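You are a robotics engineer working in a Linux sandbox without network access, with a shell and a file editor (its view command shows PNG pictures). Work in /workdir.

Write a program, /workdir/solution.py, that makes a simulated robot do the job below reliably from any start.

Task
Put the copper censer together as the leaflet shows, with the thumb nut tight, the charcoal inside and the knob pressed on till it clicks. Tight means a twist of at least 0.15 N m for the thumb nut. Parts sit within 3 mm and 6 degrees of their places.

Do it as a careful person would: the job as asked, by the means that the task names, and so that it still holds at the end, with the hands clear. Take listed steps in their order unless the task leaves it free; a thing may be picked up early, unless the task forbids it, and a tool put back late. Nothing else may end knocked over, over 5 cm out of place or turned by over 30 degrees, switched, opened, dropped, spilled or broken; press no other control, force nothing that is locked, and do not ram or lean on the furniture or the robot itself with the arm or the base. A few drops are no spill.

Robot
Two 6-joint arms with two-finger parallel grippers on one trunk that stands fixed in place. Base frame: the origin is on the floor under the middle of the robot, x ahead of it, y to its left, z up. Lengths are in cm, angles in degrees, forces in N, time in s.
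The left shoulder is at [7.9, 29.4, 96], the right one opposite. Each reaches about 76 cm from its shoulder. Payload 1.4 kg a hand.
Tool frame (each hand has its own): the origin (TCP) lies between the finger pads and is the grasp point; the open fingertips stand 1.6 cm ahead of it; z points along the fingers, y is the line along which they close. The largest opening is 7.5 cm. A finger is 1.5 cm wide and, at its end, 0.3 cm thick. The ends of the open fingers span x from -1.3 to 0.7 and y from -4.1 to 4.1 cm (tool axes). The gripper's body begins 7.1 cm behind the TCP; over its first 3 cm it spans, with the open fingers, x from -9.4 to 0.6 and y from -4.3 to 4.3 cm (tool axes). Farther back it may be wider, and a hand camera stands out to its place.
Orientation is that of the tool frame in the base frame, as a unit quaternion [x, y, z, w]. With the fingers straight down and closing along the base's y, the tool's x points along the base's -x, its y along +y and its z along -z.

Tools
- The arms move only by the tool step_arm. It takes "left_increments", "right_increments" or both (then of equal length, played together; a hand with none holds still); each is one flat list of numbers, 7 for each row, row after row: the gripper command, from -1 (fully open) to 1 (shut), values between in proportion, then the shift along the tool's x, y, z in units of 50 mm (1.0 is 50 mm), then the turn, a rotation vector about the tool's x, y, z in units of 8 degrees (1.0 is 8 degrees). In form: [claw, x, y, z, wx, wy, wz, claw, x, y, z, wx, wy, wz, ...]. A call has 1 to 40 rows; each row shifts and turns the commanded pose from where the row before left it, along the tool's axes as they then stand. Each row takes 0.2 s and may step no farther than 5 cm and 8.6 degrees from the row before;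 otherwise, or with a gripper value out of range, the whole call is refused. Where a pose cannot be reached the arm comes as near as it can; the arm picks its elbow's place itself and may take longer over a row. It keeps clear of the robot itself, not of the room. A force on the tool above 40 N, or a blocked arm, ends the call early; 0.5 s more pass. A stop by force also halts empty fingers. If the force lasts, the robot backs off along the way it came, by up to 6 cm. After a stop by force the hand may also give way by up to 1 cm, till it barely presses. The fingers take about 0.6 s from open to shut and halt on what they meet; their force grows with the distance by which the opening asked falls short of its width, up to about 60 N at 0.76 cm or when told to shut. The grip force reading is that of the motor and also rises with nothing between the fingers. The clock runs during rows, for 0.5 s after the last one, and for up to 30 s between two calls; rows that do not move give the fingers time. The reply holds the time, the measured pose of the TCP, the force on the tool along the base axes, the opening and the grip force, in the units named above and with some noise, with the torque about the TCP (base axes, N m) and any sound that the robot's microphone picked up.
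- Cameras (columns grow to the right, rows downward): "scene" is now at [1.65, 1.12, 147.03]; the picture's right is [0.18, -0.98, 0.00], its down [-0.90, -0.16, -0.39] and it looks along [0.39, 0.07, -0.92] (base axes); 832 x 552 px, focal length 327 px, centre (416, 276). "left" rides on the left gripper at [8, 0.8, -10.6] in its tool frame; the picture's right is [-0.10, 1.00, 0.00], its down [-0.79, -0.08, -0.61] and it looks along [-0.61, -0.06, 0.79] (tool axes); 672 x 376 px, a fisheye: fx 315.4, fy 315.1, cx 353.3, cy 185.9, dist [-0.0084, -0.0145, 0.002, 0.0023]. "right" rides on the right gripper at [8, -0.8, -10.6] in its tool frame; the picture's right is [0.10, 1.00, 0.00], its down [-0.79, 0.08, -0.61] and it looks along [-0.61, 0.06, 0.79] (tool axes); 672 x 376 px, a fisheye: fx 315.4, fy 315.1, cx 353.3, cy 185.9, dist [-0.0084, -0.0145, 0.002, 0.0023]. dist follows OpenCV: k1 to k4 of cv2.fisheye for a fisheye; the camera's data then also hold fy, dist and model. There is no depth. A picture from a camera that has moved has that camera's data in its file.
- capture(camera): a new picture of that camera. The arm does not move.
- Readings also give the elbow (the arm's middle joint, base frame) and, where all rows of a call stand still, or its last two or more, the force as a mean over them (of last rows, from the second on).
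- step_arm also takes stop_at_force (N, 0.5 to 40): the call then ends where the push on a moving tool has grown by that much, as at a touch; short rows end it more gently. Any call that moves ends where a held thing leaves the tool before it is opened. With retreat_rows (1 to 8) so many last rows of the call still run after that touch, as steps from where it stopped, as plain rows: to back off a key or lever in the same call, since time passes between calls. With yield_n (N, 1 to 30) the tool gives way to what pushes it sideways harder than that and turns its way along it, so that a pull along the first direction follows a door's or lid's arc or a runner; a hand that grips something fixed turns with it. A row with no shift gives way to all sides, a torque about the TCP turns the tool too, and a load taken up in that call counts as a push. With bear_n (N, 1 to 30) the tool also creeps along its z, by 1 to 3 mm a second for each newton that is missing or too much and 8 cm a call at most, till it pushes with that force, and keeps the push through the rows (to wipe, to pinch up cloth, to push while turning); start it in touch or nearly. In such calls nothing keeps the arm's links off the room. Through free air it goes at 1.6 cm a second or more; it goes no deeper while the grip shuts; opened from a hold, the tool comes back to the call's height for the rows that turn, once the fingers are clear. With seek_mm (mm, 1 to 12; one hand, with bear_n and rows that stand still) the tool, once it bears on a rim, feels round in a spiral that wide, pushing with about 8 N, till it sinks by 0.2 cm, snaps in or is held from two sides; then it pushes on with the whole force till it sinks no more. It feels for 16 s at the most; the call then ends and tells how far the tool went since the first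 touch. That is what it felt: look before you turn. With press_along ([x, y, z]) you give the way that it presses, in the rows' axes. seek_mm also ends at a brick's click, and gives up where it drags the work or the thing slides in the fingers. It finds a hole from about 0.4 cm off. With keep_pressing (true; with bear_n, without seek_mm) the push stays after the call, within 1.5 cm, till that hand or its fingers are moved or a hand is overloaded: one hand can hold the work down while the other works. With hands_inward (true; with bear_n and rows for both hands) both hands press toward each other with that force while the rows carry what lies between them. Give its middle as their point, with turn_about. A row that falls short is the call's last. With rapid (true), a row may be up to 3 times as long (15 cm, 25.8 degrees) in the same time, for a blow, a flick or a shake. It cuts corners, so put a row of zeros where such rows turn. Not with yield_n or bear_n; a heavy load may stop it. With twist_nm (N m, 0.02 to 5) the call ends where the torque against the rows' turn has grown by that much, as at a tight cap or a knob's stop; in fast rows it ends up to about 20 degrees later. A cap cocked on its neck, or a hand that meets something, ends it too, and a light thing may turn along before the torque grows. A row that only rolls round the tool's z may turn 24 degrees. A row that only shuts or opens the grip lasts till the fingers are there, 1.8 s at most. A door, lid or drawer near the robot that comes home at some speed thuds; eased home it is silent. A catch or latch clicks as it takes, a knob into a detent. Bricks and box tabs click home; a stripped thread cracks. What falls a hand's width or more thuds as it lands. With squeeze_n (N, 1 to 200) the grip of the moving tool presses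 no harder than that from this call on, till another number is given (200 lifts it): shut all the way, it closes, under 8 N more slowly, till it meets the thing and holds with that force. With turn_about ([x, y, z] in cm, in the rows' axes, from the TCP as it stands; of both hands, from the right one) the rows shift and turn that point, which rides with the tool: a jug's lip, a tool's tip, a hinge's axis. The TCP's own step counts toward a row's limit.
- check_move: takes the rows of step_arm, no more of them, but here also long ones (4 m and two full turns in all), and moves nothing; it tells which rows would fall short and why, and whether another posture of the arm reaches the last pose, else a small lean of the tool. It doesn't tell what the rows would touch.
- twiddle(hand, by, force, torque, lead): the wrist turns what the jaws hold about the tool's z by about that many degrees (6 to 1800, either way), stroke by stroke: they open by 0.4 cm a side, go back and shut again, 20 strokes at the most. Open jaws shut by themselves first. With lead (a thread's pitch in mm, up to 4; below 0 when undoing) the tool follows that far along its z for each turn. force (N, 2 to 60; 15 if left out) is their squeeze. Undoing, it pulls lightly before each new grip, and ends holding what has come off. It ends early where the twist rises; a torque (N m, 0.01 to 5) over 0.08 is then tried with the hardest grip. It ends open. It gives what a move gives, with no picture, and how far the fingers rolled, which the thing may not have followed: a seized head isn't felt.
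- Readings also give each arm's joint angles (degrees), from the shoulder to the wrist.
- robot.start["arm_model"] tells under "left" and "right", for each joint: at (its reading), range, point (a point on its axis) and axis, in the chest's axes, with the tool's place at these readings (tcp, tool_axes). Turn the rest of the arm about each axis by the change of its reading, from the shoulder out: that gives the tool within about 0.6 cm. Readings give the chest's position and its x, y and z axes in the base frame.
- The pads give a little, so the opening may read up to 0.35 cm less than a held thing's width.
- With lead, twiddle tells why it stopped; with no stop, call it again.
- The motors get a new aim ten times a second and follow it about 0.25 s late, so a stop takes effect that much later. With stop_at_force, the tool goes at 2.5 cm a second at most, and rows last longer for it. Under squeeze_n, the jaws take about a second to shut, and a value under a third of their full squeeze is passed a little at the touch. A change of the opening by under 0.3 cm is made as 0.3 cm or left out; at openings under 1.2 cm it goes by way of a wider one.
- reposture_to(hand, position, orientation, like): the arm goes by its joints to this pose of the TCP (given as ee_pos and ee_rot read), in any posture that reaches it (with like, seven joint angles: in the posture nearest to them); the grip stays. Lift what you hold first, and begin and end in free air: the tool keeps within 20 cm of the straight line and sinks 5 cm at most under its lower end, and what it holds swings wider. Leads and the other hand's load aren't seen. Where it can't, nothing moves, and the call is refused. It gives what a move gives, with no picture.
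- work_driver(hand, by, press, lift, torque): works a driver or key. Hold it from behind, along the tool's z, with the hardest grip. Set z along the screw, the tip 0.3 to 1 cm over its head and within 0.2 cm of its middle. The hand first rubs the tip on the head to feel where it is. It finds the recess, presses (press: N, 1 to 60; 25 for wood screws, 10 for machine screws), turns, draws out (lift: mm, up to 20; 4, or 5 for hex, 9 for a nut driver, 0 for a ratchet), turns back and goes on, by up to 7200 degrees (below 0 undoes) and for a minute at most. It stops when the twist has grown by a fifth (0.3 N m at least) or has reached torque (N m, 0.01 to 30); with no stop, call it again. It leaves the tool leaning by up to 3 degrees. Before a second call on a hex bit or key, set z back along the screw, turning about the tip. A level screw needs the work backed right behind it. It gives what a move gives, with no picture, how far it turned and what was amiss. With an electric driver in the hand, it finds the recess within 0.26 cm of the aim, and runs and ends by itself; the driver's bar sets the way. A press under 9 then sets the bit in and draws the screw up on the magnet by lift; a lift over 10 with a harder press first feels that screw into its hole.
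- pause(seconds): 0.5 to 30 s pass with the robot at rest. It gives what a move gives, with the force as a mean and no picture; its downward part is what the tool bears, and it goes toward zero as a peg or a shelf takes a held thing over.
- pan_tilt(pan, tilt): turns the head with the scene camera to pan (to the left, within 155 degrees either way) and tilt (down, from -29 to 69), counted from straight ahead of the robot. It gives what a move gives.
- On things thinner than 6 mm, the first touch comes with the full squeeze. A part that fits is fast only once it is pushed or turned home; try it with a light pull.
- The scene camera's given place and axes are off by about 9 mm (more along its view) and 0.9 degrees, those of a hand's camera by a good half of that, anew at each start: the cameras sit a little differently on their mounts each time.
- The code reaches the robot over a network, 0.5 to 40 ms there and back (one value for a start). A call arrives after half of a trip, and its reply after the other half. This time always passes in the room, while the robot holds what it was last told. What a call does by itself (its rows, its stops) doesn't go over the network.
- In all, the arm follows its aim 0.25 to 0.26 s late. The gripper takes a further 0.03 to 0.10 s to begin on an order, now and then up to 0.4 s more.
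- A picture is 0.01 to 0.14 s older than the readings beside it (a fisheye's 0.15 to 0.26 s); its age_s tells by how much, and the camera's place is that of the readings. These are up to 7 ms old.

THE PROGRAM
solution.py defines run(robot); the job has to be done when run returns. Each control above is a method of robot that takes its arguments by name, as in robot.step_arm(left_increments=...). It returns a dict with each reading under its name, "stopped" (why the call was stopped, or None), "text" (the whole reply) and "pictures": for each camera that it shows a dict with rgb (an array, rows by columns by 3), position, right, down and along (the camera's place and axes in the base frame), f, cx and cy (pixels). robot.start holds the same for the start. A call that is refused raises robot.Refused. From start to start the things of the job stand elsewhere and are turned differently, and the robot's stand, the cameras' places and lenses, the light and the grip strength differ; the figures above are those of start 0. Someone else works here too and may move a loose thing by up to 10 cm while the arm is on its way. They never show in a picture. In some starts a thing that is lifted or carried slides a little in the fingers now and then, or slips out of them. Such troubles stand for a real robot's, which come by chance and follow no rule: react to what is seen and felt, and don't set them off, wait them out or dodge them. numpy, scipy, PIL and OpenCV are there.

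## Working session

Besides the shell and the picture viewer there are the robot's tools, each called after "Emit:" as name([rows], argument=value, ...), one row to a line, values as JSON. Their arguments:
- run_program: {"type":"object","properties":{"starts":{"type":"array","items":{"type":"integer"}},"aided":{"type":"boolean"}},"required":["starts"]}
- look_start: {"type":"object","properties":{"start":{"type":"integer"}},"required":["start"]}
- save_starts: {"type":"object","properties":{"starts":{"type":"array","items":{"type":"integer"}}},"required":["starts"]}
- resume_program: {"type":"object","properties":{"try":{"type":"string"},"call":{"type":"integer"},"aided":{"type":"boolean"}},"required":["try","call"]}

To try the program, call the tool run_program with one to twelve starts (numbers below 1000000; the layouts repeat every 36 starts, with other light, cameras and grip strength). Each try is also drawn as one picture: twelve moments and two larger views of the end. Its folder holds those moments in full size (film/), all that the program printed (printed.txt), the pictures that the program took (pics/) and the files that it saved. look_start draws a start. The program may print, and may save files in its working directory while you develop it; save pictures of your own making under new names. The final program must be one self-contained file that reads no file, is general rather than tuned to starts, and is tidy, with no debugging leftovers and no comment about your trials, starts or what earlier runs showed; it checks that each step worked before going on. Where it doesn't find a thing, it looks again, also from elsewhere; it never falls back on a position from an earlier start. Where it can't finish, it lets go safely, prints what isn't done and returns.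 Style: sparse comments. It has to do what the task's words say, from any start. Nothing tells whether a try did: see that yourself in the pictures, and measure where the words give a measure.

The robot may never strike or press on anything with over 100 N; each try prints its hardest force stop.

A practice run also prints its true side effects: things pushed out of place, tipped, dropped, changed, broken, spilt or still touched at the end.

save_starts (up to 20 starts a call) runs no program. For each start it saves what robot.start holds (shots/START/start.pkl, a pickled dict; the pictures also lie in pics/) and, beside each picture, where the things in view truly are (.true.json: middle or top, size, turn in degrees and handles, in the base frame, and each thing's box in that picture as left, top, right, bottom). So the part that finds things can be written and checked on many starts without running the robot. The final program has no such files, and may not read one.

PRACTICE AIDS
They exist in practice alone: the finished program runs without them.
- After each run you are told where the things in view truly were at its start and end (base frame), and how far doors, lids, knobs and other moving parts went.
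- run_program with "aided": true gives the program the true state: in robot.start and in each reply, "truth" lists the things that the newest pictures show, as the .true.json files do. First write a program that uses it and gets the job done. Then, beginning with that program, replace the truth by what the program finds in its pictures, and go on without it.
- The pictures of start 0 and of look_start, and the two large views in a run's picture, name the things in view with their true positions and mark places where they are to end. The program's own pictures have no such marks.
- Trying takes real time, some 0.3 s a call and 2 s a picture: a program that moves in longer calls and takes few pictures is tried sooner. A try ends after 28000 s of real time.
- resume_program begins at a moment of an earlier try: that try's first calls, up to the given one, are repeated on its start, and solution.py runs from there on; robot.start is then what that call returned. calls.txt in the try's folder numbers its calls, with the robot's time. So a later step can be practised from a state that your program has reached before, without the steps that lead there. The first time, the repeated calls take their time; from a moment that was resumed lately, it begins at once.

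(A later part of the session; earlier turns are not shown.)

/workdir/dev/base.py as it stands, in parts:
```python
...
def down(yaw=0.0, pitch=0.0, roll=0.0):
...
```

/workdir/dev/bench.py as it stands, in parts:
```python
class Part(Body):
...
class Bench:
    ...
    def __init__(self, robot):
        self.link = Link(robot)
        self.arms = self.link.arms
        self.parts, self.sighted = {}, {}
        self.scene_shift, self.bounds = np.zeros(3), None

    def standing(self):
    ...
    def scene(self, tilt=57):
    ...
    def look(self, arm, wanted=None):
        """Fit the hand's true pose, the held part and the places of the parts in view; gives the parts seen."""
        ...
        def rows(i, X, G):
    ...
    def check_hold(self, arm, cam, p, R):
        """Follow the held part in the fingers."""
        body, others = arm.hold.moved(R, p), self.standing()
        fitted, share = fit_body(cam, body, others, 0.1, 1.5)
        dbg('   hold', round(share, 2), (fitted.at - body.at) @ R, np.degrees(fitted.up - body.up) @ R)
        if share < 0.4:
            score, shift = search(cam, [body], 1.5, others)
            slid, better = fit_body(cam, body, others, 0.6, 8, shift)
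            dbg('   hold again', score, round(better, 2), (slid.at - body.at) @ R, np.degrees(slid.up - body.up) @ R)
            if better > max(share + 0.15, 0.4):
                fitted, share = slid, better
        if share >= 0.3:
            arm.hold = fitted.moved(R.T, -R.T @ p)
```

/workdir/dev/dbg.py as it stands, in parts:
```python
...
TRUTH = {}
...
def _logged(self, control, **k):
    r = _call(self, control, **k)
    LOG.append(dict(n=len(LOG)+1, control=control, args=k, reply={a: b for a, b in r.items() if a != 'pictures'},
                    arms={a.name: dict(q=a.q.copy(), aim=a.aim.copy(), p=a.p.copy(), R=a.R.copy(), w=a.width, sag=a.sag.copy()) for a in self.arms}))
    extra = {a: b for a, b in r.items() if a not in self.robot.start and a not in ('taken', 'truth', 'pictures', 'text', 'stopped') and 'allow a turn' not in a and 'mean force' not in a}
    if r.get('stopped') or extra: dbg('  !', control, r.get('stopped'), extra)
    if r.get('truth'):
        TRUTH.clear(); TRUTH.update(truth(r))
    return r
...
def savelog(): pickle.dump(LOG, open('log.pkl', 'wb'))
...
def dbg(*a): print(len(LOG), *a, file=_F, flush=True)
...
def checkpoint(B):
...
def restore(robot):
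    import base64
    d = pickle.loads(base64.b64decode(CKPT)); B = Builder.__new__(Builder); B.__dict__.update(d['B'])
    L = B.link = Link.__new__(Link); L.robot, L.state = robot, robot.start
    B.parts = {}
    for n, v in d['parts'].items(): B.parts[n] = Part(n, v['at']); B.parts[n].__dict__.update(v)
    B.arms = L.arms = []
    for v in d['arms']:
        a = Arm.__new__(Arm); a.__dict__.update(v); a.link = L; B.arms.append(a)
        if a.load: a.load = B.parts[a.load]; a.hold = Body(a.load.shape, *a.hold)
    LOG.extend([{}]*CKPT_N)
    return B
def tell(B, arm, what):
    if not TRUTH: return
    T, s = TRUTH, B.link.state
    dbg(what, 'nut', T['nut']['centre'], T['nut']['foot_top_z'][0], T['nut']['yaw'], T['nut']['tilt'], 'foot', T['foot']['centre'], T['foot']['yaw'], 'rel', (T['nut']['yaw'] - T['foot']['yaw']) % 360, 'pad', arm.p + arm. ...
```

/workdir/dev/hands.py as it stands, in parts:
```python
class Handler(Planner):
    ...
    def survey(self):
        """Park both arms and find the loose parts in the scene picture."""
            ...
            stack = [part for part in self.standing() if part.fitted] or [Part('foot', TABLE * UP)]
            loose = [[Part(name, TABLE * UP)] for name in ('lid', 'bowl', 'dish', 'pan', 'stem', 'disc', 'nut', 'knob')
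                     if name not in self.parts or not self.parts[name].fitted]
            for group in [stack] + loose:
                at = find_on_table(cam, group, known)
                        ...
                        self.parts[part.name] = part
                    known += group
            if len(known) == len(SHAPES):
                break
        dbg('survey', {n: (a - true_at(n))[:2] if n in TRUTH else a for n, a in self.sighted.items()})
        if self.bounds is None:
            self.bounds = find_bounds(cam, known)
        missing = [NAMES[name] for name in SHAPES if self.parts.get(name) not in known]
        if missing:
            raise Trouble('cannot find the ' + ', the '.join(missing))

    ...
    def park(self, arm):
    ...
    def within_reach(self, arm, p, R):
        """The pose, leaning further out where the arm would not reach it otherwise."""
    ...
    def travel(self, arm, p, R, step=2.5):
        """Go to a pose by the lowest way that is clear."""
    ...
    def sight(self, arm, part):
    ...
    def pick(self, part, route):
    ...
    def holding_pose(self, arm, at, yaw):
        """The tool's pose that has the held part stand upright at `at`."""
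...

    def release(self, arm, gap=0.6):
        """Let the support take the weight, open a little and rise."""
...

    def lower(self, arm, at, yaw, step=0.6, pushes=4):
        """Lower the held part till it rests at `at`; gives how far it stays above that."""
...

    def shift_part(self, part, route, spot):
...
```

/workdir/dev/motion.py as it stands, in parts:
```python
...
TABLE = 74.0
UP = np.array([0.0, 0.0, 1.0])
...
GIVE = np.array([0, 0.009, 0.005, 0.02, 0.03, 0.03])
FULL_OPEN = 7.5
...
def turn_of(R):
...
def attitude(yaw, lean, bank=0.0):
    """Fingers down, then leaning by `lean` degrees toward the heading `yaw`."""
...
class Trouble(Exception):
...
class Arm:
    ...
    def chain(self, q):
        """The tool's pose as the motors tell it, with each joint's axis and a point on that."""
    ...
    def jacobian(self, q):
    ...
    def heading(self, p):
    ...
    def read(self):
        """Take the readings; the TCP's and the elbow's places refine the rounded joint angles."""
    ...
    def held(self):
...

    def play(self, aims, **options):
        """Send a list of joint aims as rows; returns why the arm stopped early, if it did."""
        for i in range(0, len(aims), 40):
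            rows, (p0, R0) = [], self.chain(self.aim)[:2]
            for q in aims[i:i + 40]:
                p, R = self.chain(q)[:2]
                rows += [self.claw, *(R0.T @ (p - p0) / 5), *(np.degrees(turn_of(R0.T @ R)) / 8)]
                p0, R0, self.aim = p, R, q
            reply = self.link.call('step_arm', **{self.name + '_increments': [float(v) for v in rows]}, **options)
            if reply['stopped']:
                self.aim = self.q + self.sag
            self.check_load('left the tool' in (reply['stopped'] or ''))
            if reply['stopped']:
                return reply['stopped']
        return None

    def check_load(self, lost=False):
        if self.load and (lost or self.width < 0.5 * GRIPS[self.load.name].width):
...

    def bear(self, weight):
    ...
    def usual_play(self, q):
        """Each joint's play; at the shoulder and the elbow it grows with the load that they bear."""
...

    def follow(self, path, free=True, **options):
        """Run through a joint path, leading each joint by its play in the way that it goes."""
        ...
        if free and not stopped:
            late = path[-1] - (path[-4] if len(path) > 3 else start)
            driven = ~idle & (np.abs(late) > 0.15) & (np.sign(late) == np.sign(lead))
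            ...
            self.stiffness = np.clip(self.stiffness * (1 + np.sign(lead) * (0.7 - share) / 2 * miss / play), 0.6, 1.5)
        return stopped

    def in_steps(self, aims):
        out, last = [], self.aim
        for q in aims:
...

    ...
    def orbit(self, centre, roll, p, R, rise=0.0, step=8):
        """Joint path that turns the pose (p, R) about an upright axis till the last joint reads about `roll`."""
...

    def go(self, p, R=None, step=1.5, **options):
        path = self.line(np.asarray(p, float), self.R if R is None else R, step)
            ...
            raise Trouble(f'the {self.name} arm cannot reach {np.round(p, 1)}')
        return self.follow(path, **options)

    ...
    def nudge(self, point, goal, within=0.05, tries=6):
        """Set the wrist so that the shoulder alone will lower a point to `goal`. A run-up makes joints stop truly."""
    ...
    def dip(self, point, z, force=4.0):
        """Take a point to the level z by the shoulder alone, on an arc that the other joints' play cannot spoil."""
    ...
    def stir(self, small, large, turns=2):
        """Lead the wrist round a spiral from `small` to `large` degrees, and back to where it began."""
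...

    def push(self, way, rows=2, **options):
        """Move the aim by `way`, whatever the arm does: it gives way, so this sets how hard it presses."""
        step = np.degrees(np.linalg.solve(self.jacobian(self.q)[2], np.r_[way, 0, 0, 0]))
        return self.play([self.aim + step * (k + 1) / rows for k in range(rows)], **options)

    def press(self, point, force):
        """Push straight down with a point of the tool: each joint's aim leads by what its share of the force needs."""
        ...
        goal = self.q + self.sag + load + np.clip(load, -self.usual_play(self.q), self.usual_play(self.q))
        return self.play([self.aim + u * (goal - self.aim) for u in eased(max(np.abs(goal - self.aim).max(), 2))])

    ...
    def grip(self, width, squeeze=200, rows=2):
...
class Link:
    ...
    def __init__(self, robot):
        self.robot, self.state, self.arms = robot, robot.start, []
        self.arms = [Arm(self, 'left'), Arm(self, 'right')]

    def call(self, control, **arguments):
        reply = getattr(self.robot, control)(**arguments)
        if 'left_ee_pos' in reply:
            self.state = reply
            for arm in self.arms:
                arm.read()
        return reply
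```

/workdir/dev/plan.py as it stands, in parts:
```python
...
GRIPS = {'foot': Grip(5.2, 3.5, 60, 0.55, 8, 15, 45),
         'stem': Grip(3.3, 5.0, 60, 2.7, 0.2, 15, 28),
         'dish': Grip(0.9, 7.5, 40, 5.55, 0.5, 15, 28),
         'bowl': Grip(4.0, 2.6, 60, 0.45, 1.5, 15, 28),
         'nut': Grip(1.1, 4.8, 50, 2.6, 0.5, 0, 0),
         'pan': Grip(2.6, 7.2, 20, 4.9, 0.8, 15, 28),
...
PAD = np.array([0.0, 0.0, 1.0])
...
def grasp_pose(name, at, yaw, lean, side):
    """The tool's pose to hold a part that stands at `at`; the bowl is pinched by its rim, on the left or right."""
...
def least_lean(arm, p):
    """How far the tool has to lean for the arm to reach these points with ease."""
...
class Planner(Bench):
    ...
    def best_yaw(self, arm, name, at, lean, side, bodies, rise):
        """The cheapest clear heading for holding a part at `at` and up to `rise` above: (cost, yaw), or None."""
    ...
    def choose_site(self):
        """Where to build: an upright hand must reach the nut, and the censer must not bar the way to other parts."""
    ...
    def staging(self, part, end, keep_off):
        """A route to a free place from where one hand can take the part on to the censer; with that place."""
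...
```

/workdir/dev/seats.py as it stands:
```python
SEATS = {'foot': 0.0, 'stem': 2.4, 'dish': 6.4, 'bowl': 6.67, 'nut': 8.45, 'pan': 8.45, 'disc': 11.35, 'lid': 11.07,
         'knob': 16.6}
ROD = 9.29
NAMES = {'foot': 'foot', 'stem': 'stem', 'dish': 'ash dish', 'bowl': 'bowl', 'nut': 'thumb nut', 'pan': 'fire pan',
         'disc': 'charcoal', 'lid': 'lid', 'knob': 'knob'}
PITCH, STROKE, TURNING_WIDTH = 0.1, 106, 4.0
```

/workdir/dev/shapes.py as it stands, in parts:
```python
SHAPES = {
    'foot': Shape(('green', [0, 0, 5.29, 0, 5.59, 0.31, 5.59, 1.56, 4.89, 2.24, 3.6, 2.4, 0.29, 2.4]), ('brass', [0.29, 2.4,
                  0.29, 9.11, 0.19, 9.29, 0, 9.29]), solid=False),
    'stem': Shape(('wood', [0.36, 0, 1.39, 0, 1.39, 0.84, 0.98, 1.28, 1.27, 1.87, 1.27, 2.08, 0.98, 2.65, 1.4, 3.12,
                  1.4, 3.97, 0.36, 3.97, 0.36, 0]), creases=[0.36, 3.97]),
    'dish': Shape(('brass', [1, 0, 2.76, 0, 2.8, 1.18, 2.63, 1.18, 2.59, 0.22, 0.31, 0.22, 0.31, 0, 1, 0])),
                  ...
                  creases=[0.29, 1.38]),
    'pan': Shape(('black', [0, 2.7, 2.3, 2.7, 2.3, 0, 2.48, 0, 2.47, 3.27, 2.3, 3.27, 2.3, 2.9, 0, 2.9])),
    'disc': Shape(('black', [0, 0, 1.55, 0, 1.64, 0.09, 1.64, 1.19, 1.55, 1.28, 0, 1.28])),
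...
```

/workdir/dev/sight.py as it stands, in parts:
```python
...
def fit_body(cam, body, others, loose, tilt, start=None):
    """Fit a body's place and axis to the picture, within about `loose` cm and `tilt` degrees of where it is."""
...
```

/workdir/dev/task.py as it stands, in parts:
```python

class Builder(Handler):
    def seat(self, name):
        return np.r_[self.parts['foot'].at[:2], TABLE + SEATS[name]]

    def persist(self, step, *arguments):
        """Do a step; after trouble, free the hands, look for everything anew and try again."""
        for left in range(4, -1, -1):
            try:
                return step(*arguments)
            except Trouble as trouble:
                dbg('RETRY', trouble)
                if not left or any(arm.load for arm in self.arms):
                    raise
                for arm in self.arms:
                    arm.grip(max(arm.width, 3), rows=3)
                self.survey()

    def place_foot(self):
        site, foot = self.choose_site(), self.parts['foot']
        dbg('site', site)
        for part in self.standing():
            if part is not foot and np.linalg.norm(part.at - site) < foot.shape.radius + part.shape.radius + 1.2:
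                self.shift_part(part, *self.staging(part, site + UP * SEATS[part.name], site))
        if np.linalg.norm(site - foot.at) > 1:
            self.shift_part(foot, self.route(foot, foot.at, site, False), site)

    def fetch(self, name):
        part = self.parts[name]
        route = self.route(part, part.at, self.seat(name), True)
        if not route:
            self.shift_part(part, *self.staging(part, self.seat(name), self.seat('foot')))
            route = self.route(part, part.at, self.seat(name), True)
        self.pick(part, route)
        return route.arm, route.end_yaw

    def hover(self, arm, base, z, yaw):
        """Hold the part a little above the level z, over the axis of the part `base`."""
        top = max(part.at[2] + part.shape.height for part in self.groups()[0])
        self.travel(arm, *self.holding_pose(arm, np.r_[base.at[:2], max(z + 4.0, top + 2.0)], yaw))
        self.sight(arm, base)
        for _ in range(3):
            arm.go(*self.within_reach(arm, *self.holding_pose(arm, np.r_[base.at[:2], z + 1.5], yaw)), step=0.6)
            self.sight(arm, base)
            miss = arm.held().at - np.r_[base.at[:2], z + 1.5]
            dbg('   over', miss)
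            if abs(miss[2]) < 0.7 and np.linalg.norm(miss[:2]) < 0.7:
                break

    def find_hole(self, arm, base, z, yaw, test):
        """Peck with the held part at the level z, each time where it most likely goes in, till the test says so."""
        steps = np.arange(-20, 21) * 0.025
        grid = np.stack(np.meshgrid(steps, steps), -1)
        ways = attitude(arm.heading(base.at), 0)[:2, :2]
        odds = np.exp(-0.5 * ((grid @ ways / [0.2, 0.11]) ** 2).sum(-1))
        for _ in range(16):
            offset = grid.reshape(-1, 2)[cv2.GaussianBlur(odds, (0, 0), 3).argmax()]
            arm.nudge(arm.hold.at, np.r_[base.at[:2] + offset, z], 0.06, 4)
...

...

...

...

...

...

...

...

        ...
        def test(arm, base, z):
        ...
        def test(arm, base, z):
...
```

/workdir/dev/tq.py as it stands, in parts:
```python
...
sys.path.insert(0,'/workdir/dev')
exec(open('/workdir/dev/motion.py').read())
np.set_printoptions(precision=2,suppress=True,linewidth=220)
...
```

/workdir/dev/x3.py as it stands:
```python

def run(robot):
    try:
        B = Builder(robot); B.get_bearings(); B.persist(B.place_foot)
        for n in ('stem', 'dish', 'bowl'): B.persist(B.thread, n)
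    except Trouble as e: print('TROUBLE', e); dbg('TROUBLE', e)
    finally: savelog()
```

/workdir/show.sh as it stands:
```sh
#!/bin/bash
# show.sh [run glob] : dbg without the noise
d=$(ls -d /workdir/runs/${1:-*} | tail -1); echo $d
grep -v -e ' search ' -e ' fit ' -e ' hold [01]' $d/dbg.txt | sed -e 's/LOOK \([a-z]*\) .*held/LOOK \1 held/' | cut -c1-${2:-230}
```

```bash
cd /workdir
python3 - <<'EOF'
s=open('/workdir/dev/motion.py').read()
a=s.index("    def play(self"); b=s.index("    def check_load")
s=s[:a]+'''    def play(self, aims, **options):
        """Send a list of joint aims as rows."""
        for i in range(0, len(aims), 40):
            rows, (p0, R0) = [], self.chain(self.aim)[:2]
            for q in aims[i:i + 40]:
                p, R = self.chain(q)[:2]
                rows += [self.claw, *(R0.T @ (p - p0) / 5), *(np.degrees(turn_of(R0.T @ R)) / 8)]
                p0, R0 = p, R
            stopped = self.link.call('step_arm', **{self.name + '_increments': [float(v) for v in rows]}, **options)['stopped']
            self.aim = self.q.copy() if stopped else q
            self.check_load('left the tool' in (stopped or ''))
            if stopped:
                raise Trouble(stopped)

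'''+s[b:]
a=s.index("    def follow(self"); b=s.index("            late = path[-1]")
s=s[:a]+'''    def follow(self, path, free=True, force=0.0):
        """Run through a joint path, leading each joint by its play in the way that it goes; press down with `force`."""
        start, begun, path = self.q.copy(), self.p, np.array(path)
        idle = np.abs(path - start).max(0) < 0.15
        lead = self.aim - start - self.sag + GIVE * self.jacobian(start)[2][2] * force
        anchor, aims = start.copy(), []
        for q in path:
            going, play = np.abs(q - anchor) > 0.06, self.usual_play(q) * self.stiffness
            wanted = np.where(going, np.sign(q - anchor) * play, np.clip(lead, -play, play))
            lead = lead + np.clip(wanted * ~idle - lead, -2.5, 2.5)
            anchor = np.where(going, q, anchor)
            aims.append(np.where(idle, start, q) + self.sag + lead - GIVE * self.jacobian(q)[2][2] * force)
        self.play(self.in_steps(aims + aims[-1:]))
        if free:
'''+s[b:]
s=s.replace("        return stopped\n\n    def in_steps","\n    def in_steps")
s=s.replace("        return self.follow(path, **options)","        self.follow(path, free)").replace("step=1.5, **options):","step=1.5, free=True):")
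s=s.replace("def push(self, way, rows=2, **options):","def push(self, way, rows=2):").replace("        return self.play([self.aim + step * (k + 1) / rows for k in range(rows)], **options)","        self.play([self.aim + step * (k + 1) / rows for k in range(rows)])")
s=s.replace("        return self.play([self.aim + u * (goal","        self.play([self.aim + u * (goal")
s=s.replace('''        self.robot, self.state, self.arms = robot, robot.start, []
''','''        self.robot, self.state, self.arms, self.heard = robot, robot.start, [], ''
''')
s=s.replace('''        reply = getattr(self.robot, control)(**arguments)
''','''        try:
            reply = getattr(self.robot, control)(**arguments)
        except self.robot.Refused as refusal:
            raise Trouble(f'{control} was refused: {refusal}') from refusal
        self.heard += str(reply.get('heard', ''))
''')
open('/workdir/dev/motion.py','w').write(s)

s=open('/workdir/dev/seats.py').read()
s=s.replace("'disc': 11.35","'disc': 11.22").replace("'knob': 16.6}","'knob': 16.68}")
open('/workdir/dev/seats.py','w').write(s)
s=open('/workdir/dev/shapes.py').read()
s=s.replace("[0, 2.7, 2.3, 2.7, 2.3, 0, 2.48, 0, 2.47, 3.27, 2.3, 3.27, 2.3, 2.9, 0, 2.9]","[0, 2.57, 2.3, 2.57, 2.3, 0, 2.48, 0, 2.47, 3.27, 2.3, 3.27, 2.3, 2.77, 0, 2.77]")
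open('/workdir/dev/shapes.py','w').write(s)

s=open('/workdir/dev/hands.py').read()
a=s.index("    def release("); b=s.index("    def lower(")
s=s[:a]+'''    def let_go(self, arm, gap):
        """Let the support take the weight, then open by `gap` on either side."""
        part = arm.load
        arm.bear(0)
        arm.press(PAD, 0)
        part.at[:2], part.doubt = arm.held().at[:2], 0.5
        arm.load = arm.hold = None
        arm.grip(min(arm.width + 2 * gap, FULL_OPEN), rows=4)

    def withdraw(self, arm, part):
        """Rise from a part; at first by the shoulder alone, so that the fingers do not stray sideways."""
        top = max(other.at[2] + other.shape.height for other in self.standing()
                  if np.linalg.norm((other.at - part.at)[:2]) < 1)
        arm.dip(PAD, min((arm.p + arm.R @ PAD)[2] + 1.6, part.at[2] + part.shape.height + 1.0))
        arm.go(*self.within_reach(arm, np.r_[arm.p[:2], max(top + 3.2, arm.p[2] + 1.0)], arm.R), step=1.0)

'''+s[b:]
s=s.replace('''        self.pick(part, route)
        arm = route.arm
        self.travel(arm, *self.holding_pose(arm, spot + UP * 2.0, route.end_yaw))
        self.look(arm)
        self.lower(arm, spot, route.end_yaw)
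        self.look(arm)
        self.release(arm)
        self.sight(arm, part)''','''        self.pick(part, route)
        self.put_down(route.arm, spot, route.end_yaw)

    def put_down(self, arm, spot, yaw):
        part = arm.load
        self.travel(arm, *self.holding_pose(arm, spot + UP * 2.0, yaw))
        self.look(arm)
        self.lower(arm, spot, yaw)
        self.look(arm)
        part.at[2] = TABLE
        self.let_go(arm, 0.6)
        self.withdraw(arm, part)
        self.sight(arm, part)

    def put_aside(self, arm):
        """Stand what the hand holds on the roomiest place that it reaches."""
        part, (lean, side) = arm.load, arm.style
        spots, others, gaps = self.spots(part)
        cost = 3 * np.maximum(least_lean(arm, spots + UP * 9) - lean, 0) - np.minimum(gaps.min(0), 7)
        for spot in spots[np.argsort(cost + 0.02 * np.abs(np.linalg.norm(spots[:, :2] - arm.base, axis=1) - 42))[:200:4]]:
            way = self.best_yaw(arm, part.name, spot, lean, side, others, 2.0)
            if way:
                return self.put_down(arm, spot, way[1])
        raise Trouble(f'there is no room for the {NAMES[part.name]}')''')
s=s.replace('''            loose = [[Part(name, TABLE * UP)] for name in ('lid', 'bowl', 'dish', 'pan', 'stem', 'disc', 'nut', 'knob')
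                     if name not in self.parts or not self.parts[name].fitted]
            for group in [stack] + loose:''','''            placed = [part.name for part in self.parts.values() if part.fitted or part not in self.standing()]
            groups = [stack] * ('foot' not in placed or stack[0] is self.parts['foot'])
            groups += [[Part(name, TABLE * UP)] for name in ('lid', 'bowl', 'dish', 'pan', 'stem', 'disc', 'nut', 'knob')
                       if name not in placed]
            missing = []
            for group in groups:''')
s=s.replace('''                    known += group
            if len(known) == len(SHAPES):
                break''','''                    known += group
                else:
                    missing.append(NAMES[group[0].name])
            if not missing:
                break''')
s=s.replace('''        missing = [NAMES[name] for name in SHAPES if self.parts.get(name) not in known]
''','')
open('/workdir/dev/hands.py','w').write(s)

s=open('/workdir/dev/bench.py').read()
s=s.replace('''        if share < 0.4:
            score, shift = search''','''        if share < 0.75:
            score, shift = search''')
open('/workdir/dev/bench.py','w').write(s)

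open('/workdir/dev/task.py','w').write('''

class Builder(Handler):
    """Puts the censer together."""

    def seat(self, name):
        return np.r_[self.parts['foot'].at[:2], TABLE + SEATS[name]]

    def place_foot(self):
        site, foot = self.choose_site(), self.parts['foot']
        dbg('site', site)
        for part in self.standing():
            if part is not foot and np.linalg.norm(part.at - site) < foot.shape.radius + part.shape.radius + 1.2:
                self.shift_part(part, *self.staging(part, site + UP * SEATS[part.name], site))
        if np.linalg.norm(site - foot.at) > 1:
            route = self.route(foot, foot.at, site, False)
            if not route:
                raise Trouble('there is no way to move the foot')
            self.shift_part(foot, route, site)

    def fetch(self, name):
        part = self.parts[name]
        for _ in range(3):
            route = self.route(part, part.at, self.seat(name), True)
            if route:
                self.pick(part, route)
                return route.arm, route.end_yaw
            self.shift_part(part, *self.staging(part, self.seat(name), self.seat('foot')))
        raise Trouble(f'there is no way to bring the {NAMES[name]} to the censer')

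    def hover(self, arm, base, z, yaw):
        """Hold the part a little above the level z, over the axis of the part `base`."""
        top = max(part.at[2] + part.shape.height for part in self.groups()[0])
        self.travel(arm, *self.holding_pose(arm, np.r_[base.at[:2], max(z + 4.0, top + 2.0)], yaw))
        self.sight(arm, base)
        for _ in range(3):
            arm.go(*self.within_reach(arm, *self.holding_pose(arm, np.r_[base.at[:2], z + 1.5], yaw)), step=0.6)
            self.sight(arm, base)
            miss = arm.held().at - np.r_[base.at[:2], z + 1.5]
            dbg('   over', miss)
            if abs(miss[2]) < 0.7 and np.linalg.norm(miss[:2]) < 0.7:
                break

    def peck(self, arm, base, z, yaw, test, spread=(0.2, 0.11)):
        """Set the held part down at the level z, each time where it most likely goes in, till the test says so."""
        steps = np.arange(-20, 21) * 0.025
        grid = np.stack(np.meshgrid(steps, steps), -1)
        ways = attitude(arm.heading(base.at), 0)[:2, :2]
        odds = np.exp(-0.5 * ((grid @ ways / (spread or 0.1)) ** 2).sum(-1))
        for attempt in range(14):
            offset = grid.reshape(-1, 2)[cv2.GaussianBlur(odds, (0, 0), 3).argmax()]
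            arm.nudge(arm.hold.at, np.r_[base.at[:2] + offset, z], 0.06, 4)
            arm.dip(arm.hold.at, z - 0.7)
            tried = (arm.held().at - base.at)[:2]
            dbg('   peck', offset @ ways, '->', tried @ ways, round(arm.held().at[2] - z, 2))
            if test(arm, base, z, attempt):
                return
            if spread:
                odds *= 1 - 0.85 * np.exp(-(np.linalg.norm(grid - tried, axis=-1) / 0.13) ** 4)
            arm.dip(arm.hold.at, z + 1.2)
            self.sight(arm, base)
            p, R = self.within_reach(arm, *self.holding_pose(arm, np.r_[base.at[:2], z + 1.5], yaw))
            if np.linalg.norm(turn_of(R @ arm.R.T)) > np.radians(3):
                arm.go(p, R)
                self.sight(arm, base)
        raise Trouble(f'the {NAMES[arm.load.name]} does not go on')

    def miss(self, arm, base, z):
        """Look how far the held part is from the level z on the axis of `base`: sideways and upward."""
        self.sight(arm, base)
        miss = arm.held().at - np.r_[base.at[:2], z]
        dbg('   MISS', miss, tell(arm.load.name, base.name))
        return np.linalg.norm(miss[:2]), miss[2]

    def sunk(self, arm, base, z, attempt):
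        if arm.held().at[2] > z - 0.4:
            arm.stir(1.0, 1.8)
            dbg('   stirred', arm.held().at - np.r_[base.at[:2], z])
        if arm.held().at[2] > z - 0.4:
            return False
        aside, above = self.miss(arm, base, z)
        return above < -0.4 and aside < 0.6

    def centred(self, arm, base, z, attempt):
        aside, above = self.miss(arm, base, z)
        return above < 0.3 and aside < 0.1 + 0.015 * attempt

    def caught(self, arm, base, z, attempt):
        """Turn the nut on the rod's tip; a light pull then tells whether the thread has taken it."""
        arm.stir(1.0, 1.8)
        arm.follow(arm.orbit(arm.held().at, STROKE, arm.p, arm.R, -0.15), False)
        level = arm.held().at[2]
        arm.dip(arm.hold.at, level + 1.0)
        dbg('   pull', level - z, arm.held().at[2] - level)
        return arm.held().at[2] < level + 0.55

    def clicked(self, arm, base, z, attempt):
        """Press the knob ever harder till it clicks."""
        self.link.heard = ''
        arm.stir(1.0, 1.8)
        for force in (10, 16, 22):
            if 'snap' in self.link.heard or 'click' in self.link.heard:
                break
            arm.press(arm.hold.at, force)
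            dbg('   press', force, arm.held().at - np.r_[base.at[:2], z])
        arm.press(arm.hold.at, 12)
        arm.press(arm.hold.at, 1)
        aside, above = self.miss(arm, base, z)
        return above < -0.5 and aside < 0.5

    def leave(self, arm, gap=0.6):
        """Let go of a part on the censer and look whether it sits."""
        part = arm.load
        part.at[2] = TABLE + SEATS[part.name]
        self.let_go(arm, gap)
        self.withdraw(arm, part)
        part.at, part.fitted = self.seat(part.name), True
        self.sight(arm, part)
        seen, share = fit_body(arm.view, part, [other for other in self.standing() if other is not part], 0.3, 4)
        dbg('   SITS', part.name, seen.at - part.at, 'tilt', np.degrees(seen.up[:2]), round(share, 2), tell(part.name, 'foot'))
        checkpoint(self)

    def thread(self, name):
        arm, yaw = self.fetch(name)
        foot = self.parts['foot']
        self.hover(arm, foot, TABLE + ROD, yaw)
        self.peck(arm, foot, TABLE + ROD, yaw, self.sunk)
        arm.grip(0, GRIPS[name].squeeze / 4)
        self.lower(arm, self.seat(name), yaw)
        self.miss(arm, foot, TABLE + SEATS[name])
        self.leave(arm)

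    def start_nut(self):
        arm, yaw = self.fetch('nut')
        nut, foot = arm.load, self.parts['foot']
        self.hover(arm, foot, TABLE + ROD, yaw)
        self.peck(arm, foot, TABLE + ROD, yaw, self.caught)
        self.let_go(arm, 0.7)
        nut.at, nut.fitted = np.r_[foot.at[:2], TABLE + ROD - 0.22], True

    def stroke(self, arm, angle, force, look):
        """Roll back, grip the nut and turn it by `angle`, pressing down with `force`; gives the twist read at the end."""
        nut = self.parts['nut']
        pose = grasp_pose('nut', nut.at - UP * 0.15, arm.yaw(), 0, 0)
        arm.follow(arm.orbit(nut.at, STROKE - angle, *pose), False)
        if look:
            self.sight(arm, nut)
        arm.nudge(PAD, np.r_[nut.at[:2], (arm.p + arm.R @ PAD)[2]], 0.25, 2)
        miss = arm.p + arm.R @ PAD - nut.at
        arm.grip(0, GRIPS['nut'].squeeze, 5)
        if abs(arm.width - GRIPS['nut'].width) > 0.3:
            raise Trouble('the fingers missed the thumb nut')
        if force:
            arm.press(PAD, force)
        begun = arm.q[5]
        arm.follow(arm.orbit(nut.at, STROKE, arm.p, arm.R, -0.12, 4 if force else 8), False, force)
        twist = self.link.state[arm.name + '_ft_torque'][2]
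        nut.at[2] = max(nut.at[2] - PITCH * (arm.q[5] - begun) / 360, TABLE + SEATS['nut'])
        dbg('   stroke', force, round(arm.q[5] - begun), 'pad', miss, 'twist', twist, 'lag', (arm.aim - arm.q - arm.sag)[5].round(2), tell('nut', 'foot') if look else '')
        arm.press(PAD, 0)
        arm.grip(TURNING_WIDTH, rows=3)
        return twist

    def tighten(self):
        """Run the nut down. The foot would spin before it is tight, so the last strokes press the foot onto the table."""
        nut = self.parts['nut']
        arm = min(self.arms, key=lambda arm: np.linalg.norm(arm.p - nut.at))
        if np.linalg.norm(arm.p - nut.at) > 4:
            arm = min(self.arms, key=lambda arm: np.linalg.norm(nut.at[:2] - arm.base))
            arm.claw = 1 - 2 * TURNING_WIDTH / FULL_OPEN
            self.travel(arm, *grasp_pose('nut', nut.at + UP * 4, arm.heading(nut.at), 0, 0))
            self.sight(arm, nut)
            arm.go(*grasp_pose('nut', nut.at, arm.heading(nut.at), 0, 0), step=0.7)
        for stroke in range(22):
            near = nut.at[2] < TABLE + SEATS['nut'] + 0.15
            twist = self.stroke(arm, 2 * STROKE, 0, near or stroke % 2 == 0)
            idle = np.median(self.twists or [0.08])
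            if not near:
                self.twists.append(twist)
            if twist > idle + 0.07 or nut.at[2] == TABLE + SEATS['nut']:
                if all(self.stroke(arm, 60, 18, True) > idle + need for need in (0.1, 0.17)):
                    nut.at = self.seat('nut')
                    self.withdraw(arm, nut)
                    self.look(arm); dbg('TIGHT', tell('nut', 'foot')); checkpoint(self)
                    return
        raise Trouble('the thumb nut does not get tight')

    def set_in(self, name, base):
        arm, yaw = self.fetch(name)
        self.hover(arm, self.parts[base], TABLE + SEATS[name], yaw)
        self.peck(arm, self.parts[base], TABLE + SEATS[name], yaw, self.centred, None)
        self.leave(arm, 0.35)

    def put_on(self, name, base, test):
        arm, yaw = self.fetch(name)
        base = self.parts[base]
        self.hover(arm, base, base.at[2] + base.shape.height, yaw)
        self.peck(arm, base, base.at[2] + base.shape.height, yaw, test)
        self.leave(arm)

    def recover(self):
        """Free the hands and look for everything anew."""
        for arm in self.arms:
            if not arm.load:
                arm.press(PAD, 0)
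                arm.grip(np.clip(arm.width + 1.2, 2.5, FULL_OPEN), rows=4)
        self.survey()
        for arm in self.arms:
            if arm.load:
                self.put_aside(arm)

    def persist(self, step, *arguments):
        for attempt in range(6):
            try:
                if attempt:
                    self.recover()
                return step(*arguments)
            except Trouble as trouble:
                dbg('RETRY', trouble)
                if attempt == 5:
                    raise

    def steps(self):
        return [('find the parts', self.get_bearings),
                ('stand the foot within reach', self.place_foot),
                ('put the stem on the rod', self.thread, 'stem'),
                ('put the ash dish on the rod', self.thread, 'dish'),
                ('put the bowl on the rod', self.thread, 'bowl'),
                ('start the thumb nut', self.start_nut),
                ('tighten the thumb nut', self.tighten),
                ('stand the fire pan in the bowl', self.set_in, 'pan', 'bowl'),
                ('lay the charcoal on the pan', self.set_in, 'disc', 'pan'),
                ('put the lid on', self.put_on, 'lid', 'bowl', self.sunk),
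                ('press the knob on', self.put_on, 'knob', 'lid', self.clicked)]
''')
s=open('/workdir/dev/bench.py').read()
s=s.replace("self.parts, self.sighted = {}, {}","self.parts, self.sighted, self.twists = {}, {}, []")
open('/workdir/dev/bench.py','w').write(s)
s=open('/workdir/dev/dbg.py').read()
s=s[:s.index('def tell(')]+'''def tell(n, base):
    if n not in TRUTH or base not in TRUTH: return ''
    t, b = TRUTH[n], TRUTH[base]
    return f"TRUE {n} off {np.subtract(t['centre'][:2], b['centre'][:2]).round(2)} z {t['centre'][2] - SHAPES[n].height / 2 - TABLE - SEATS[n]:.2f} tilt {t['tilt']} rel {(t['yaw'] - b['yaw']) % 360:.0f} base yaw {b['yaw']:.0f}"
'''
s=s.replace("and 'mean force' not in a}","and 'mean force' not in a and a != 'stops so far' and not a.startswith('stopped in')}")
s=s.replace("L.robot, L.state = robot, robot.start","L.robot, L.state, L.heard = robot, robot.start, ''")
open('/workdir/dev/dbg.py','w').write(s)
open('/workdir/dev/x3.py','w').write('''
def run(robot):
    B = Builder(robot); t0 = time.time()
    try:
        for what, *step in B.steps():
            dbg('STEP', what, round(time.time() - t0), round(time.process_time()))
            B.persist(*step)
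        for arm in B.arms: B.park(arm)
        B.scene(); dbg('DONE', round(time.time() - t0), round(time.process_time()))
    except Trouble as e: print('TROUBLE', what, e); dbg('TROUBLE', e)
    finally: savelog()
''')
EOF
sed -i 's/-e . miss . /-e "   miss " /' sh2.sh; cat sh2.sh; ./build.sh x3.py; sed -n 1,22p dev/hands.py
```

```text
#!/bin/bash
./show.sh "$1" ${2:-330} | grep -v -e ' nudge' -e ' dip ' -e 'LOOK' -e 'torque grew by the amount asked; the commanded pose is now the measured one {' -e "   miss " -e '  at ' -e ' lift ' | sed -e "s/'size': [^]]*], //g" -e "s/'name': '[a-z ]*', //g" -e 's/; the commanded pose is now the measured one//' -e 's/np.float64//g'


class Handler(Planner):
    """Takes parts up and puts them down."""

    def survey(self):
        """Park both arms and find the loose parts in the scene picture."""
        for arm in self.arms:
            self.park(arm)
        for tilt in (57, 50, 64):
            cam, known, self.sighted = self.scene(tilt), [], {}
            stack = [part for part in self.standing() if part.fitted] or [Part('foot', TABLE * UP)]
            placed = [part.name for part in self.parts.values() if part.fitted or part not in self.standing()]
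            groups = [stack] * ('foot' not in placed or stack[0] is self.parts['foot'])
            groups += [[Part(name, TABLE * UP)] for name in ('lid', 'bowl', 'dish', 'pan', 'stem', 'disc', 'nut', 'knob')
                       if name not in placed]
            missing = []
            for group in groups:
                at = find_on_table(cam, group, known)
                if at is not None:
                    self.sighted[group[0].name], shift = at, at - group[0].at
                    for part in group:
```

Emit:
run_program(starts=[101,102,105,106], aided=true)

```text
start 101: the program ran to its end; ended at 949 s after 532 calls; force stops 0; side effects: none; picture: runs/029_start101/film.png
truly, at the start (base frame, cm): onyx censer foot middle [46.9, -4.2, 78.7], turned -161.0 degrees; turned stem middle [69.4, 20.5, 76.0], turned -108.0 degrees; brass ash dish middle [41.6, 23.7, 74.6], turned -125.0 degrees; copper bowl middle [56.5, 16.2, 76.5], turned 11.0 degrees; iron fire pan middle [59.0, -10.5, 75.6], turned -15.0 degrees; charcoal disc middle [51.5, -15.6, 74.6], turned -42.0 degrees; pierced lid middle [51.2, -26.2, 77.2], turned -175.0 degrees; thumb nut middle [40.0, -26.5, 74.7], turned 46.0 degrees; wooden knob middle [41.0, 11.0, 75.2], turned -64.0 degrees
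truly, at the end (base frame, cm): onyx censer foot middle [43.4, -10.8, 78.7], turned 43.0 degrees; turned stem middle [43.4, -10.7, 78.4], turned 76.0 degrees; brass ash dish middle [43.3, -10.8, 81.0], turned 47.0 degrees; copper bowl middle [43.4, -10.7, 83.2], turned -164.0 degrees; iron fire pan middle [43.5, -10.7, 84.1], turned -24.0 degrees; charcoal disc middle [51.5, -15.6, 74.6], turned -42.0 degrees; pierced lid middle [51.2, -26.2, 77.2], turned -175.0 degrees; thumb nut middle [43.4, -10.8, 83.2], turned 119.0 degrees; wooden knob middle [41.0, 11.0, 75.2], turned -64.0 degrees
TROUBLE lay the charcoal on the pan cannot find the charcoal

start 102: the program ran to its end; ended at 450 s after 279 calls; force stops 0; side effects: none; picture: runs/029_start102/film.png
truly, at the start (base frame, cm): onyx censer foot middle [56.1, -13.2, 78.7], turned 95.0 degrees; turned stem middle [39.7, 0.9, 76.0], turned 135.0 degrees; brass ash dish middle [36.8, 15.8, 74.6], turned -95.0 degrees; copper bowl middle [55.3, 4.8, 76.5], turned 97.0 degrees; iron fire pan middle [36.3, -34.4, 75.6], turned -29.0 degrees; charcoal disc middle [42.6, -16.0, 74.6], turned 89.0 degrees; pierced lid middle [55.5, -28.4, 77.2], turned 67.0 degrees; thumb nut middle [32.9, -5.9, 74.7], turned -180.0 degrees; wooden knob middle [46.3, -2.1, 75.2], turned -139.0 degrees
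truly, at the end (base frame, cm): onyx censer foot middle [45.3, 13.0, 78.7], turned 124.0 degrees; turned stem middle [45.3, 13.0, 78.4], turned 154.0 degrees; copper bowl middle [45.3, 12.9, 83.2], turned 102.0 degrees; iron fire pan middle [36.3, -34.4, 75.6], turned -29.0 degrees; charcoal disc middle [42.6, -16.0, 74.6], turned 89.0 degrees; pierced lid middle [55.5, -28.4, 77.2], turned 67.0 degrees; thumb nut middle [45.3, 13.0, 83.8], turned 73.0 degrees; wooden knob middle [46.3, -2.1, 75.2], turned -139.0 degrees; leaflet middle [73.3, -12.8, 87.3], turned -90.0 degrees
TROUBLE tighten the thumb nut the left arm has no clear way to [ 20.  50. 100.]

start 105: the program ran to its end; ended at 340 s after 238 calls; force stops 0; side effects: none; picture: runs/029_start105/film.png
truly, at the start (base frame, cm): onyx censer foot middle [47.2, 9.0, 78.7], turned -63.0 degrees; turned stem middle [59.1, 2.0, 76.0], turned 124.0 degrees; brass ash dish middle [41.9, 29.2, 74.6], turned -97.0 degrees; copper bowl middle [60.2, 28.7, 76.5], turned -114.0 degrees; iron fire pan middle [57.6, -25.1, 75.6], turned 125.0 degrees; charcoal disc middle [60.0, -6.2, 74.6], turned -135.0 degrees; pierced lid middle [49.0, -7.7, 77.2], turned 160.0 degrees; thumb nut middle [58.7, 10.8, 74.7], turned 112.0 degrees; wooden knob middle [45.7, 22.7, 75.2], turned -170.0 degrees
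truly, at the end (base frame, cm): onyx censer foot middle [45.0, 10.6, 78.7], turned -62.0 degrees; turned stem middle [45.1, 10.6, 78.4], turned 112.0 degrees; brass ash dish middle [45.0, 10.6, 81.0], turned -120.0 degrees; copper bowl middle [45.0, 10.7, 83.2], turned -140.0 degrees; iron fire pan middle [57.6, -25.1, 75.6], turned 125.0 degrees; charcoal disc middle [60.0, -6.2, 74.6], turned -135.0 degrees; pierced lid middle [49.0, -7.7, 77.2], turned 160.0 degrees; thumb nut middle [58.7, 10.8, 74.7], turned 112.0 degrees; wooden knob middle [45.7, 22.7, 75.2], turned -170.0 degrees
TROUBLE start the thumb nut there is no way to bring the thumb nut within reach

start 106: the program ran to its end; ended at 235 s after 163 calls; force stops 0; side effects: none; picture: runs/029_start106/film.png
truly, at the start (base frame, cm): onyx censer foot middle [44.4, -10.3, 78.7], turned 5.0 degrees; turned stem middle [62.4, 18.6, 76.0], turned 83.0 degrees; brass ash dish middle [53.3, 21.5, 74.6], turned -6.0 degrees; copper bowl middle [58.5, 3.0, 76.5], turned 26.0 degrees; iron fire pan middle [59.1, -30.5, 75.6], turned 92.0 degrees; charcoal disc middle [44.0, -34.4, 74.6], turned -137.0 degrees; pierced lid middle [48.4, -23.2, 77.2], turned 4.0 degrees; thumb nut middle [42.4, 8.1, 74.7], turned 47.0 degrees; wooden knob middle [45.2, 1.4, 75.2], turned -180.0 degrees
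truly, at the end (base frame, cm): onyx censer foot middle [44.4, -10.3, 78.7], turned 5.0 degrees; turned stem middle [44.4, -10.3, 78.4], turned 48.0 degrees; brass ash dish middle [44.5, -10.3, 81.0], turned -46.0 degrees; copper bowl middle [64.5, 10.3, 77.0], turned 30.0 degrees; iron fire pan middle [59.1, -30.5, 75.6], turned 92.0 degrees; charcoal disc middle [44.0, -34.4, 74.6], turned -137.0 degrees; pierced lid middle [48.4, -23.2, 77.2], turned 4.0 degrees; thumb nut middle [42.4, 8.1, 74.7], turned 47.0 degrees; wooden knob middle [45.2, 1.4, 75.2], turned -180.0 degrees
TROUBLE put the bowl on the rod cannot find the bowl
```

```bash
cd /workdir; for d in runs/029*; do echo $d; grep -e STEP -e RETRY -e TROUBLE -e DONE -e SITS -e TIGHT -e '!' $d/dbg.txt | cut -c1-200; done
```

```text
runs/029_start101
0 STEP find the parts 0 0
13 STEP stand the foot within reach 24 3
25   ! step_arm stopped in row 4 (right hand): the held thing left the tool; the commanded pose is now the measured one {}
25 RETRY the foot slipped out of the fingers
60 STEP put the stem on the rod 72 7
137    SITS stem [ 0.   -0.01 -0.02] tilt [-0.03  0.03] 0.94 TRUE stem off [0. 0.] z 0.02 tilt 0 rel 32 base yaw -164
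137 STEP put the ash dish on the rod 167 11
177    SITS dish [-0.1   0.1   0.16] tilt [ 0.09 -0.64] 0.89 TRUE dish off [0. 0.] z 0.01 tilt 0 rel 4 base yaw -164
177 STEP put the bowl on the rod 215 14
218    SITS bowl [-0.01 -0.   -0.02] tilt [-0.19  1.05] 0.73 TRUE bowl off [0. 0.] z 0.05 tilt 0 rel 141 base yaw -164
218 STEP start the thumb nut 262 17
248 STEP tighten the thumb nut 314 19
351 TIGHT TRUE nut off [0. 0.] z 0.06 tilt 0 rel 76 base yaw 43
351 STEP stand the fire pan in the bowl 740 24
481    SITS pan [ 0.25  0.08 -0.16] tilt [-4.52 -1.15] 0.65 TRUE pan off [0.1 0.1] z 0.01 tilt 0 rel 293 base yaw 43
481 STEP lay the charcoal on the pan 935 33
481 RETRY there is no way to bring the charcoal within reach
492 RETRY cannot find the charcoal
502 RETRY cannot find the charcoal
512 RETRY cannot find the charcoal
522 RETRY cannot find the charcoal
532 RETRY cannot find the charcoal
532 TROUBLE cannot find the charcoal
runs/029_start102
0 STEP find the parts 0 0
12 STEP stand the foot within reach 25 4
43 STEP put the stem on the rod 59 5
86    SITS stem [-0.05  0.04  0.05] tilt [ 0.23 -0.3 ] 0.87 TRUE stem off [0.  0.1] z 0.02 tilt 0 rel 29 base yaw 124
86 STEP put the ash dish on the rod 107 8
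143    SITS dish [-0.02  0.02  0.03] tilt [ 0.05 -0.81] 0.66 TRUE dish off [0. 0.] z 0.01 tilt 0 rel 141 base yaw 124
143 STEP put the bowl on the rod 189 11
181    SITS bowl [-0.03 -0.01  0.02] tilt [-0.1   0.31] 0.86 TRUE bowl off [0. 0.] z 0.05 tilt 0 rel 337 base yaw 124
181 STEP start the thumb nut 232 14
215 STEP tighten the thumb nut 284 15
223 RETRY the left arm has no room to turn
246 RETRY the left arm has no room to turn
267 RETRY the left arm has no room to turn
271 RETRY the left arm has no clear way to [ 20.  50. 100.]
275 RETRY the left arm has no clear way to [ 20.  50. 100.]
279 RETRY the left arm has no clear way to [ 20.  50. 100.]
279 TROUBLE the left arm has no clear way to [ 20.  50. 100.]
runs/029_start105
0 STEP find the parts 0 0
12 STEP stand the foot within reach 23 4
41 STEP put the stem on the rod 51 5
122    SITS stem [-0.01  0.02 -0.04] tilt [ 0.7  -0.53] 0.92 TRUE stem off [0. 0.] z 0.02 tilt 0 rel 174 base yaw -62
122 STEP put the ash dish on the rod 151 10
164    SITS dish [-0.1   0.07  0.18] tilt [-0.67 -1.94] 0.86 TRUE dish off [0. 0.] z 0.01 tilt 0 rel 302 base yaw -62
164 STEP put the bowl on the rod 202 12
207    SITS bowl [-0.02  0.03  0.01] tilt [-0.33  0.47] 0.73 TRUE bowl off [0.  0.1] z 0.05 tilt 0 rel 282 base yaw -62
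207 STEP start the thumb nut 248 15
207 RETRY there is no way to bring the thumb nut within reach
214 RETRY there is no way to bring the thumb nut within reach
220 RETRY there is no way to bring the thumb nut within reach
226 RETRY there is no way to bring the thumb nut within reach
232 RETRY there is no way to bring the thumb nut within reach
238 RETRY there is no way to bring the thumb nut within reach
238 TROUBLE there is no way to bring the thumb nut within reach
runs/029_start106
0 STEP find the parts 0 1
11 STEP stand the foot within reach 20 3
11 STEP put the stem on the rod 20 3
50    SITS stem [ 0.02 -0.03 -0.03] tilt [-0.12  0.57] 0.96 TRUE stem off [0. 0.] z 0.02 tilt 0 rel 43 base yaw 5
50 STEP put the ash dish on the rod 64 6
93    SITS dish [-0.08  0.16  0.19] tilt [ 0.3  -1.43] 0.86 TRUE dish off [0.1 0. ] z 0.01 tilt 0 rel 309 base yaw 5
93 STEP put the bowl on the rod 110 8
112   ! step_arm stopped in row 6 (left hand): the held thing left the tool; the commanded pose is now the measured one {}
112 RETRY the bowl slipped out of the fingers
123 RETRY cannot find the bowl
133 RETRY cannot find the bowl
143 RETRY cannot find the bowl
153 RETRY cannot find the bowl
163 RETRY cannot find the bowl
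163 TROUBLE cannot find the bowl
```

```bash
cd /workdir; ./show.sh 029_start106 200 | awk '$1>=93 && $1<=124' | grep -v nudge; ./show.sh 029_start101 200 | awk '$1>=13 && $1<=30' | grep -v nudge; sed -n 100,114p runs/029_start106/calls.txt | cut -c1-150; ls runs/029_start106/pics | tail -22 | head -12
```

```text
93 LOOK left p [ 44.46 -10.61  86.99] shift [-0.05  0.95 -0.86] twist [ 2.34  1.13 -2.42] foot[-0.39  0.08] stem[-0.39  0.08] dish[-0.49  0.08] bowl[-0.48  0.22] pan[-0.16 -0.18] disc[-0.29 -0.11] lid
93    SITS dish [-0.08  0.16  0.19] tilt [ 0.3  -1.43] 0.86 TRUE dish off [0.1 0. ] z 0.01 tilt 0 rel 309 base yaw 5
93 CHECKPOINT
93 STEP put the bowl on the rod 110 8
93 PICK bowl (27, 1, np.float64(-27.25467036929172), np.float64(-46.63419998824214)) left
93 travel left [59.76  7.58 84.13] z 88.13463622477252 margin 0.9 19
94    at [ 0.06 -0.06 -0.3 ] [ 0.22 -0.11 -0.23] sag [ 0.13 -0.57  0.17 -0.17 -0.18 -0.1 ]
97 LOOK left p [59.66  7.44 84.06] shift [-0.15  0.88 -0.61] twist [ 2.51  0.5  -2.18] foot[-0.28  0.13] stem[-0.28  0.13] dish[-0.38  0.13] bowl[-0.31  0.34] lid[-0.3   0.05] 
100 LOOK left p [59.38  7.97 79.79] shift [-0.2   0.82 -0.58] twist [ 2.61  0.36 -2.4 ] foot[-0.17  0.18] stem[-0.17  0.18] dish[-0.27  0.18] bowl[-0.19  0.62] lid[-0.11 -0.02] 
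103 LOOK left p [60.15  7.75 79.63] shift [-0.19  0.83 -0.57] twist [ 2.47  0.36 -2.44] foot[-0.2   0.23] stem[-0.2   0.23] dish[-0.3   0.23] bowl[-0.21  0.63] pan[-0.09 -0.19] lid[-0.17 -0.17] 
103    miss [ 0.12 -0.24  0.76]
107    miss [-0.56  0.03  0.12]
108    width 0.57 moved [-0.42 -0.1   0.27]
109    lift [ 0.33 -0.06  0.69] [ 0.16 -1.54  0.63 -1.19 -0.23 -0.03]
111    hold again 0.7775285243988037 0.45 [-0.04 -0.48 -0.12] [ 2.99 -0.29 -1.29]
111 LOOK left held bowl at [58.47  3.19 76.79] up [-3.63  0.71] tilt 3.7/6 err [-0.18  0.22  0.17] rel-foot est [14.33 13.45] err [0.07 0.19]
111 travel left [47.34 -6.57 92.23] z 87.77759527789279 margin 0.1 16
112   ! step_arm stopped in row 6 (left hand): the held thing left the tool; the commanded pose is now the measured one {}
112 RETRY the bowl slipped out of the fingers
116 travel left [ 20.  50. 100.] z 88.60737229565814 margin 5.5 22
117    at [-0.08 -0.19 -0.14] [ 0.25 -0.09 -0.1 ] sag [ 0.05 -0.27  0.28 -0.56 -0.15 -0.09]
123 survey {'foot': array([-1.64,  0.72]), 'lid': array([-1.05,  1.25]), 'pan': array([-1.86,  1.89]), 'disc': array([-0.94,  1.78]), 'nut': array([-0.65,  0.11]), 'knob': array([-0.81,  0.21])}
123 RETRY cannot find the bowl
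13    at [0.16 0.2  0.14] [ 0.52 -0.49 -1.28] sag [-0.02 -0.09 -0.19  0.04  0.   -0.9 ]
13 bounds (np.float64(36.99197358359284), array([-31.7 ,  26.42]), array([ 69.99, -28.2 ,  19.8 ])) [-0.01 -0.19  0.  ]
13 STEP stand the foot within reach 24 3
13 site [44.08 -9.11 74.  ]
13 PICK foot (15, 0, np.float64(31.508836413741708), np.float64(28.74083351724722)) right
13 travel right [46.96 -4.89 88.56] z 88.55592582628907 margin 3.0 31
14    at [ 0.04 -0.23 -0.15] [-0.58 -0.35  1.22] sag [-0.01  0.08 -0.73  0.41  0.   -0.71]
16 LOOK right p [46.94 -4.98 88.14] shift [0.21 0.06 0.14] twist [-3.74  1.92 -2.22] foot[ 0.31 -0.65] dish[-0.47 -0.55] bowl[-0.12 -0.24] pan[ 0.46 -0.4 ] disc[ 0.57 -0.58] lid[ 0.84 -0.6 ] knob[-0.1
19 LOOK right p [47.01 -4.85 85.51] shift [0.18 0.14 0.11] twist [-3.86  2.04 -2.42] foot[ 0.34 -0.79] dish[-0.37 -0.65] bowl[-0.05 -0.37] pan[ 0.45 -0.55] disc[ 0.55 -0.7 ] knob[-0.12 -0.86] 
22 LOOK right p [47.15 -5.07 80.25] shift [0.19 0.16 0.09] twist [-3.77  1.97 -2.4 ] foot[ 0.31 -0.8 ] dish[-0.37 -0.73] pan[ 0.41 -0.57] disc[ 0.49 -0.7 ] knob[-0.13 -0.92] 
22    miss [0.16 0.07 0.08]
23    miss [-0.12 -0.04  0.13]
24    width 0.57 moved [-0.21 -0.09  0.15]
25   ! step_arm stopped in row 4 (right hand): the held thing left the tool; the commanded pose is now the measured one {}
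25 RETRY the foot slipped out of the fingers
29 travel right [ 20. -50. 100.] z 87.17511023850962 margin 0.2 22
30    at [-0.41  0.2  -0.06] [0.21 1.31 0.52] sag [-0.12  0.04 -0.29  0.01  0.11 -0.39]
100 152.2 s capture
101 153.7 s step_arm
102 154.7 s pause
103 154.8 s capture
104 156.3 s step_arm
105 158.4 s step_arm
106 160.6 s step_arm
107 162.7 s step_arm
108 164.6 s step_arm
109 165.9 s step_arm
110 167.0 s pause
111 167.0 s capture
112 169.4 s step_arm
113 170.5 s step_arm
114 172.0 s step_arm
156_scene.json
156_scene.png
158_scene.json
158_scene.png
164_scene.json
164_scene.png
166_scene.json
166_scene.png
168_scene.json
168_scene.png
174_scene.json
174_scene.png
```

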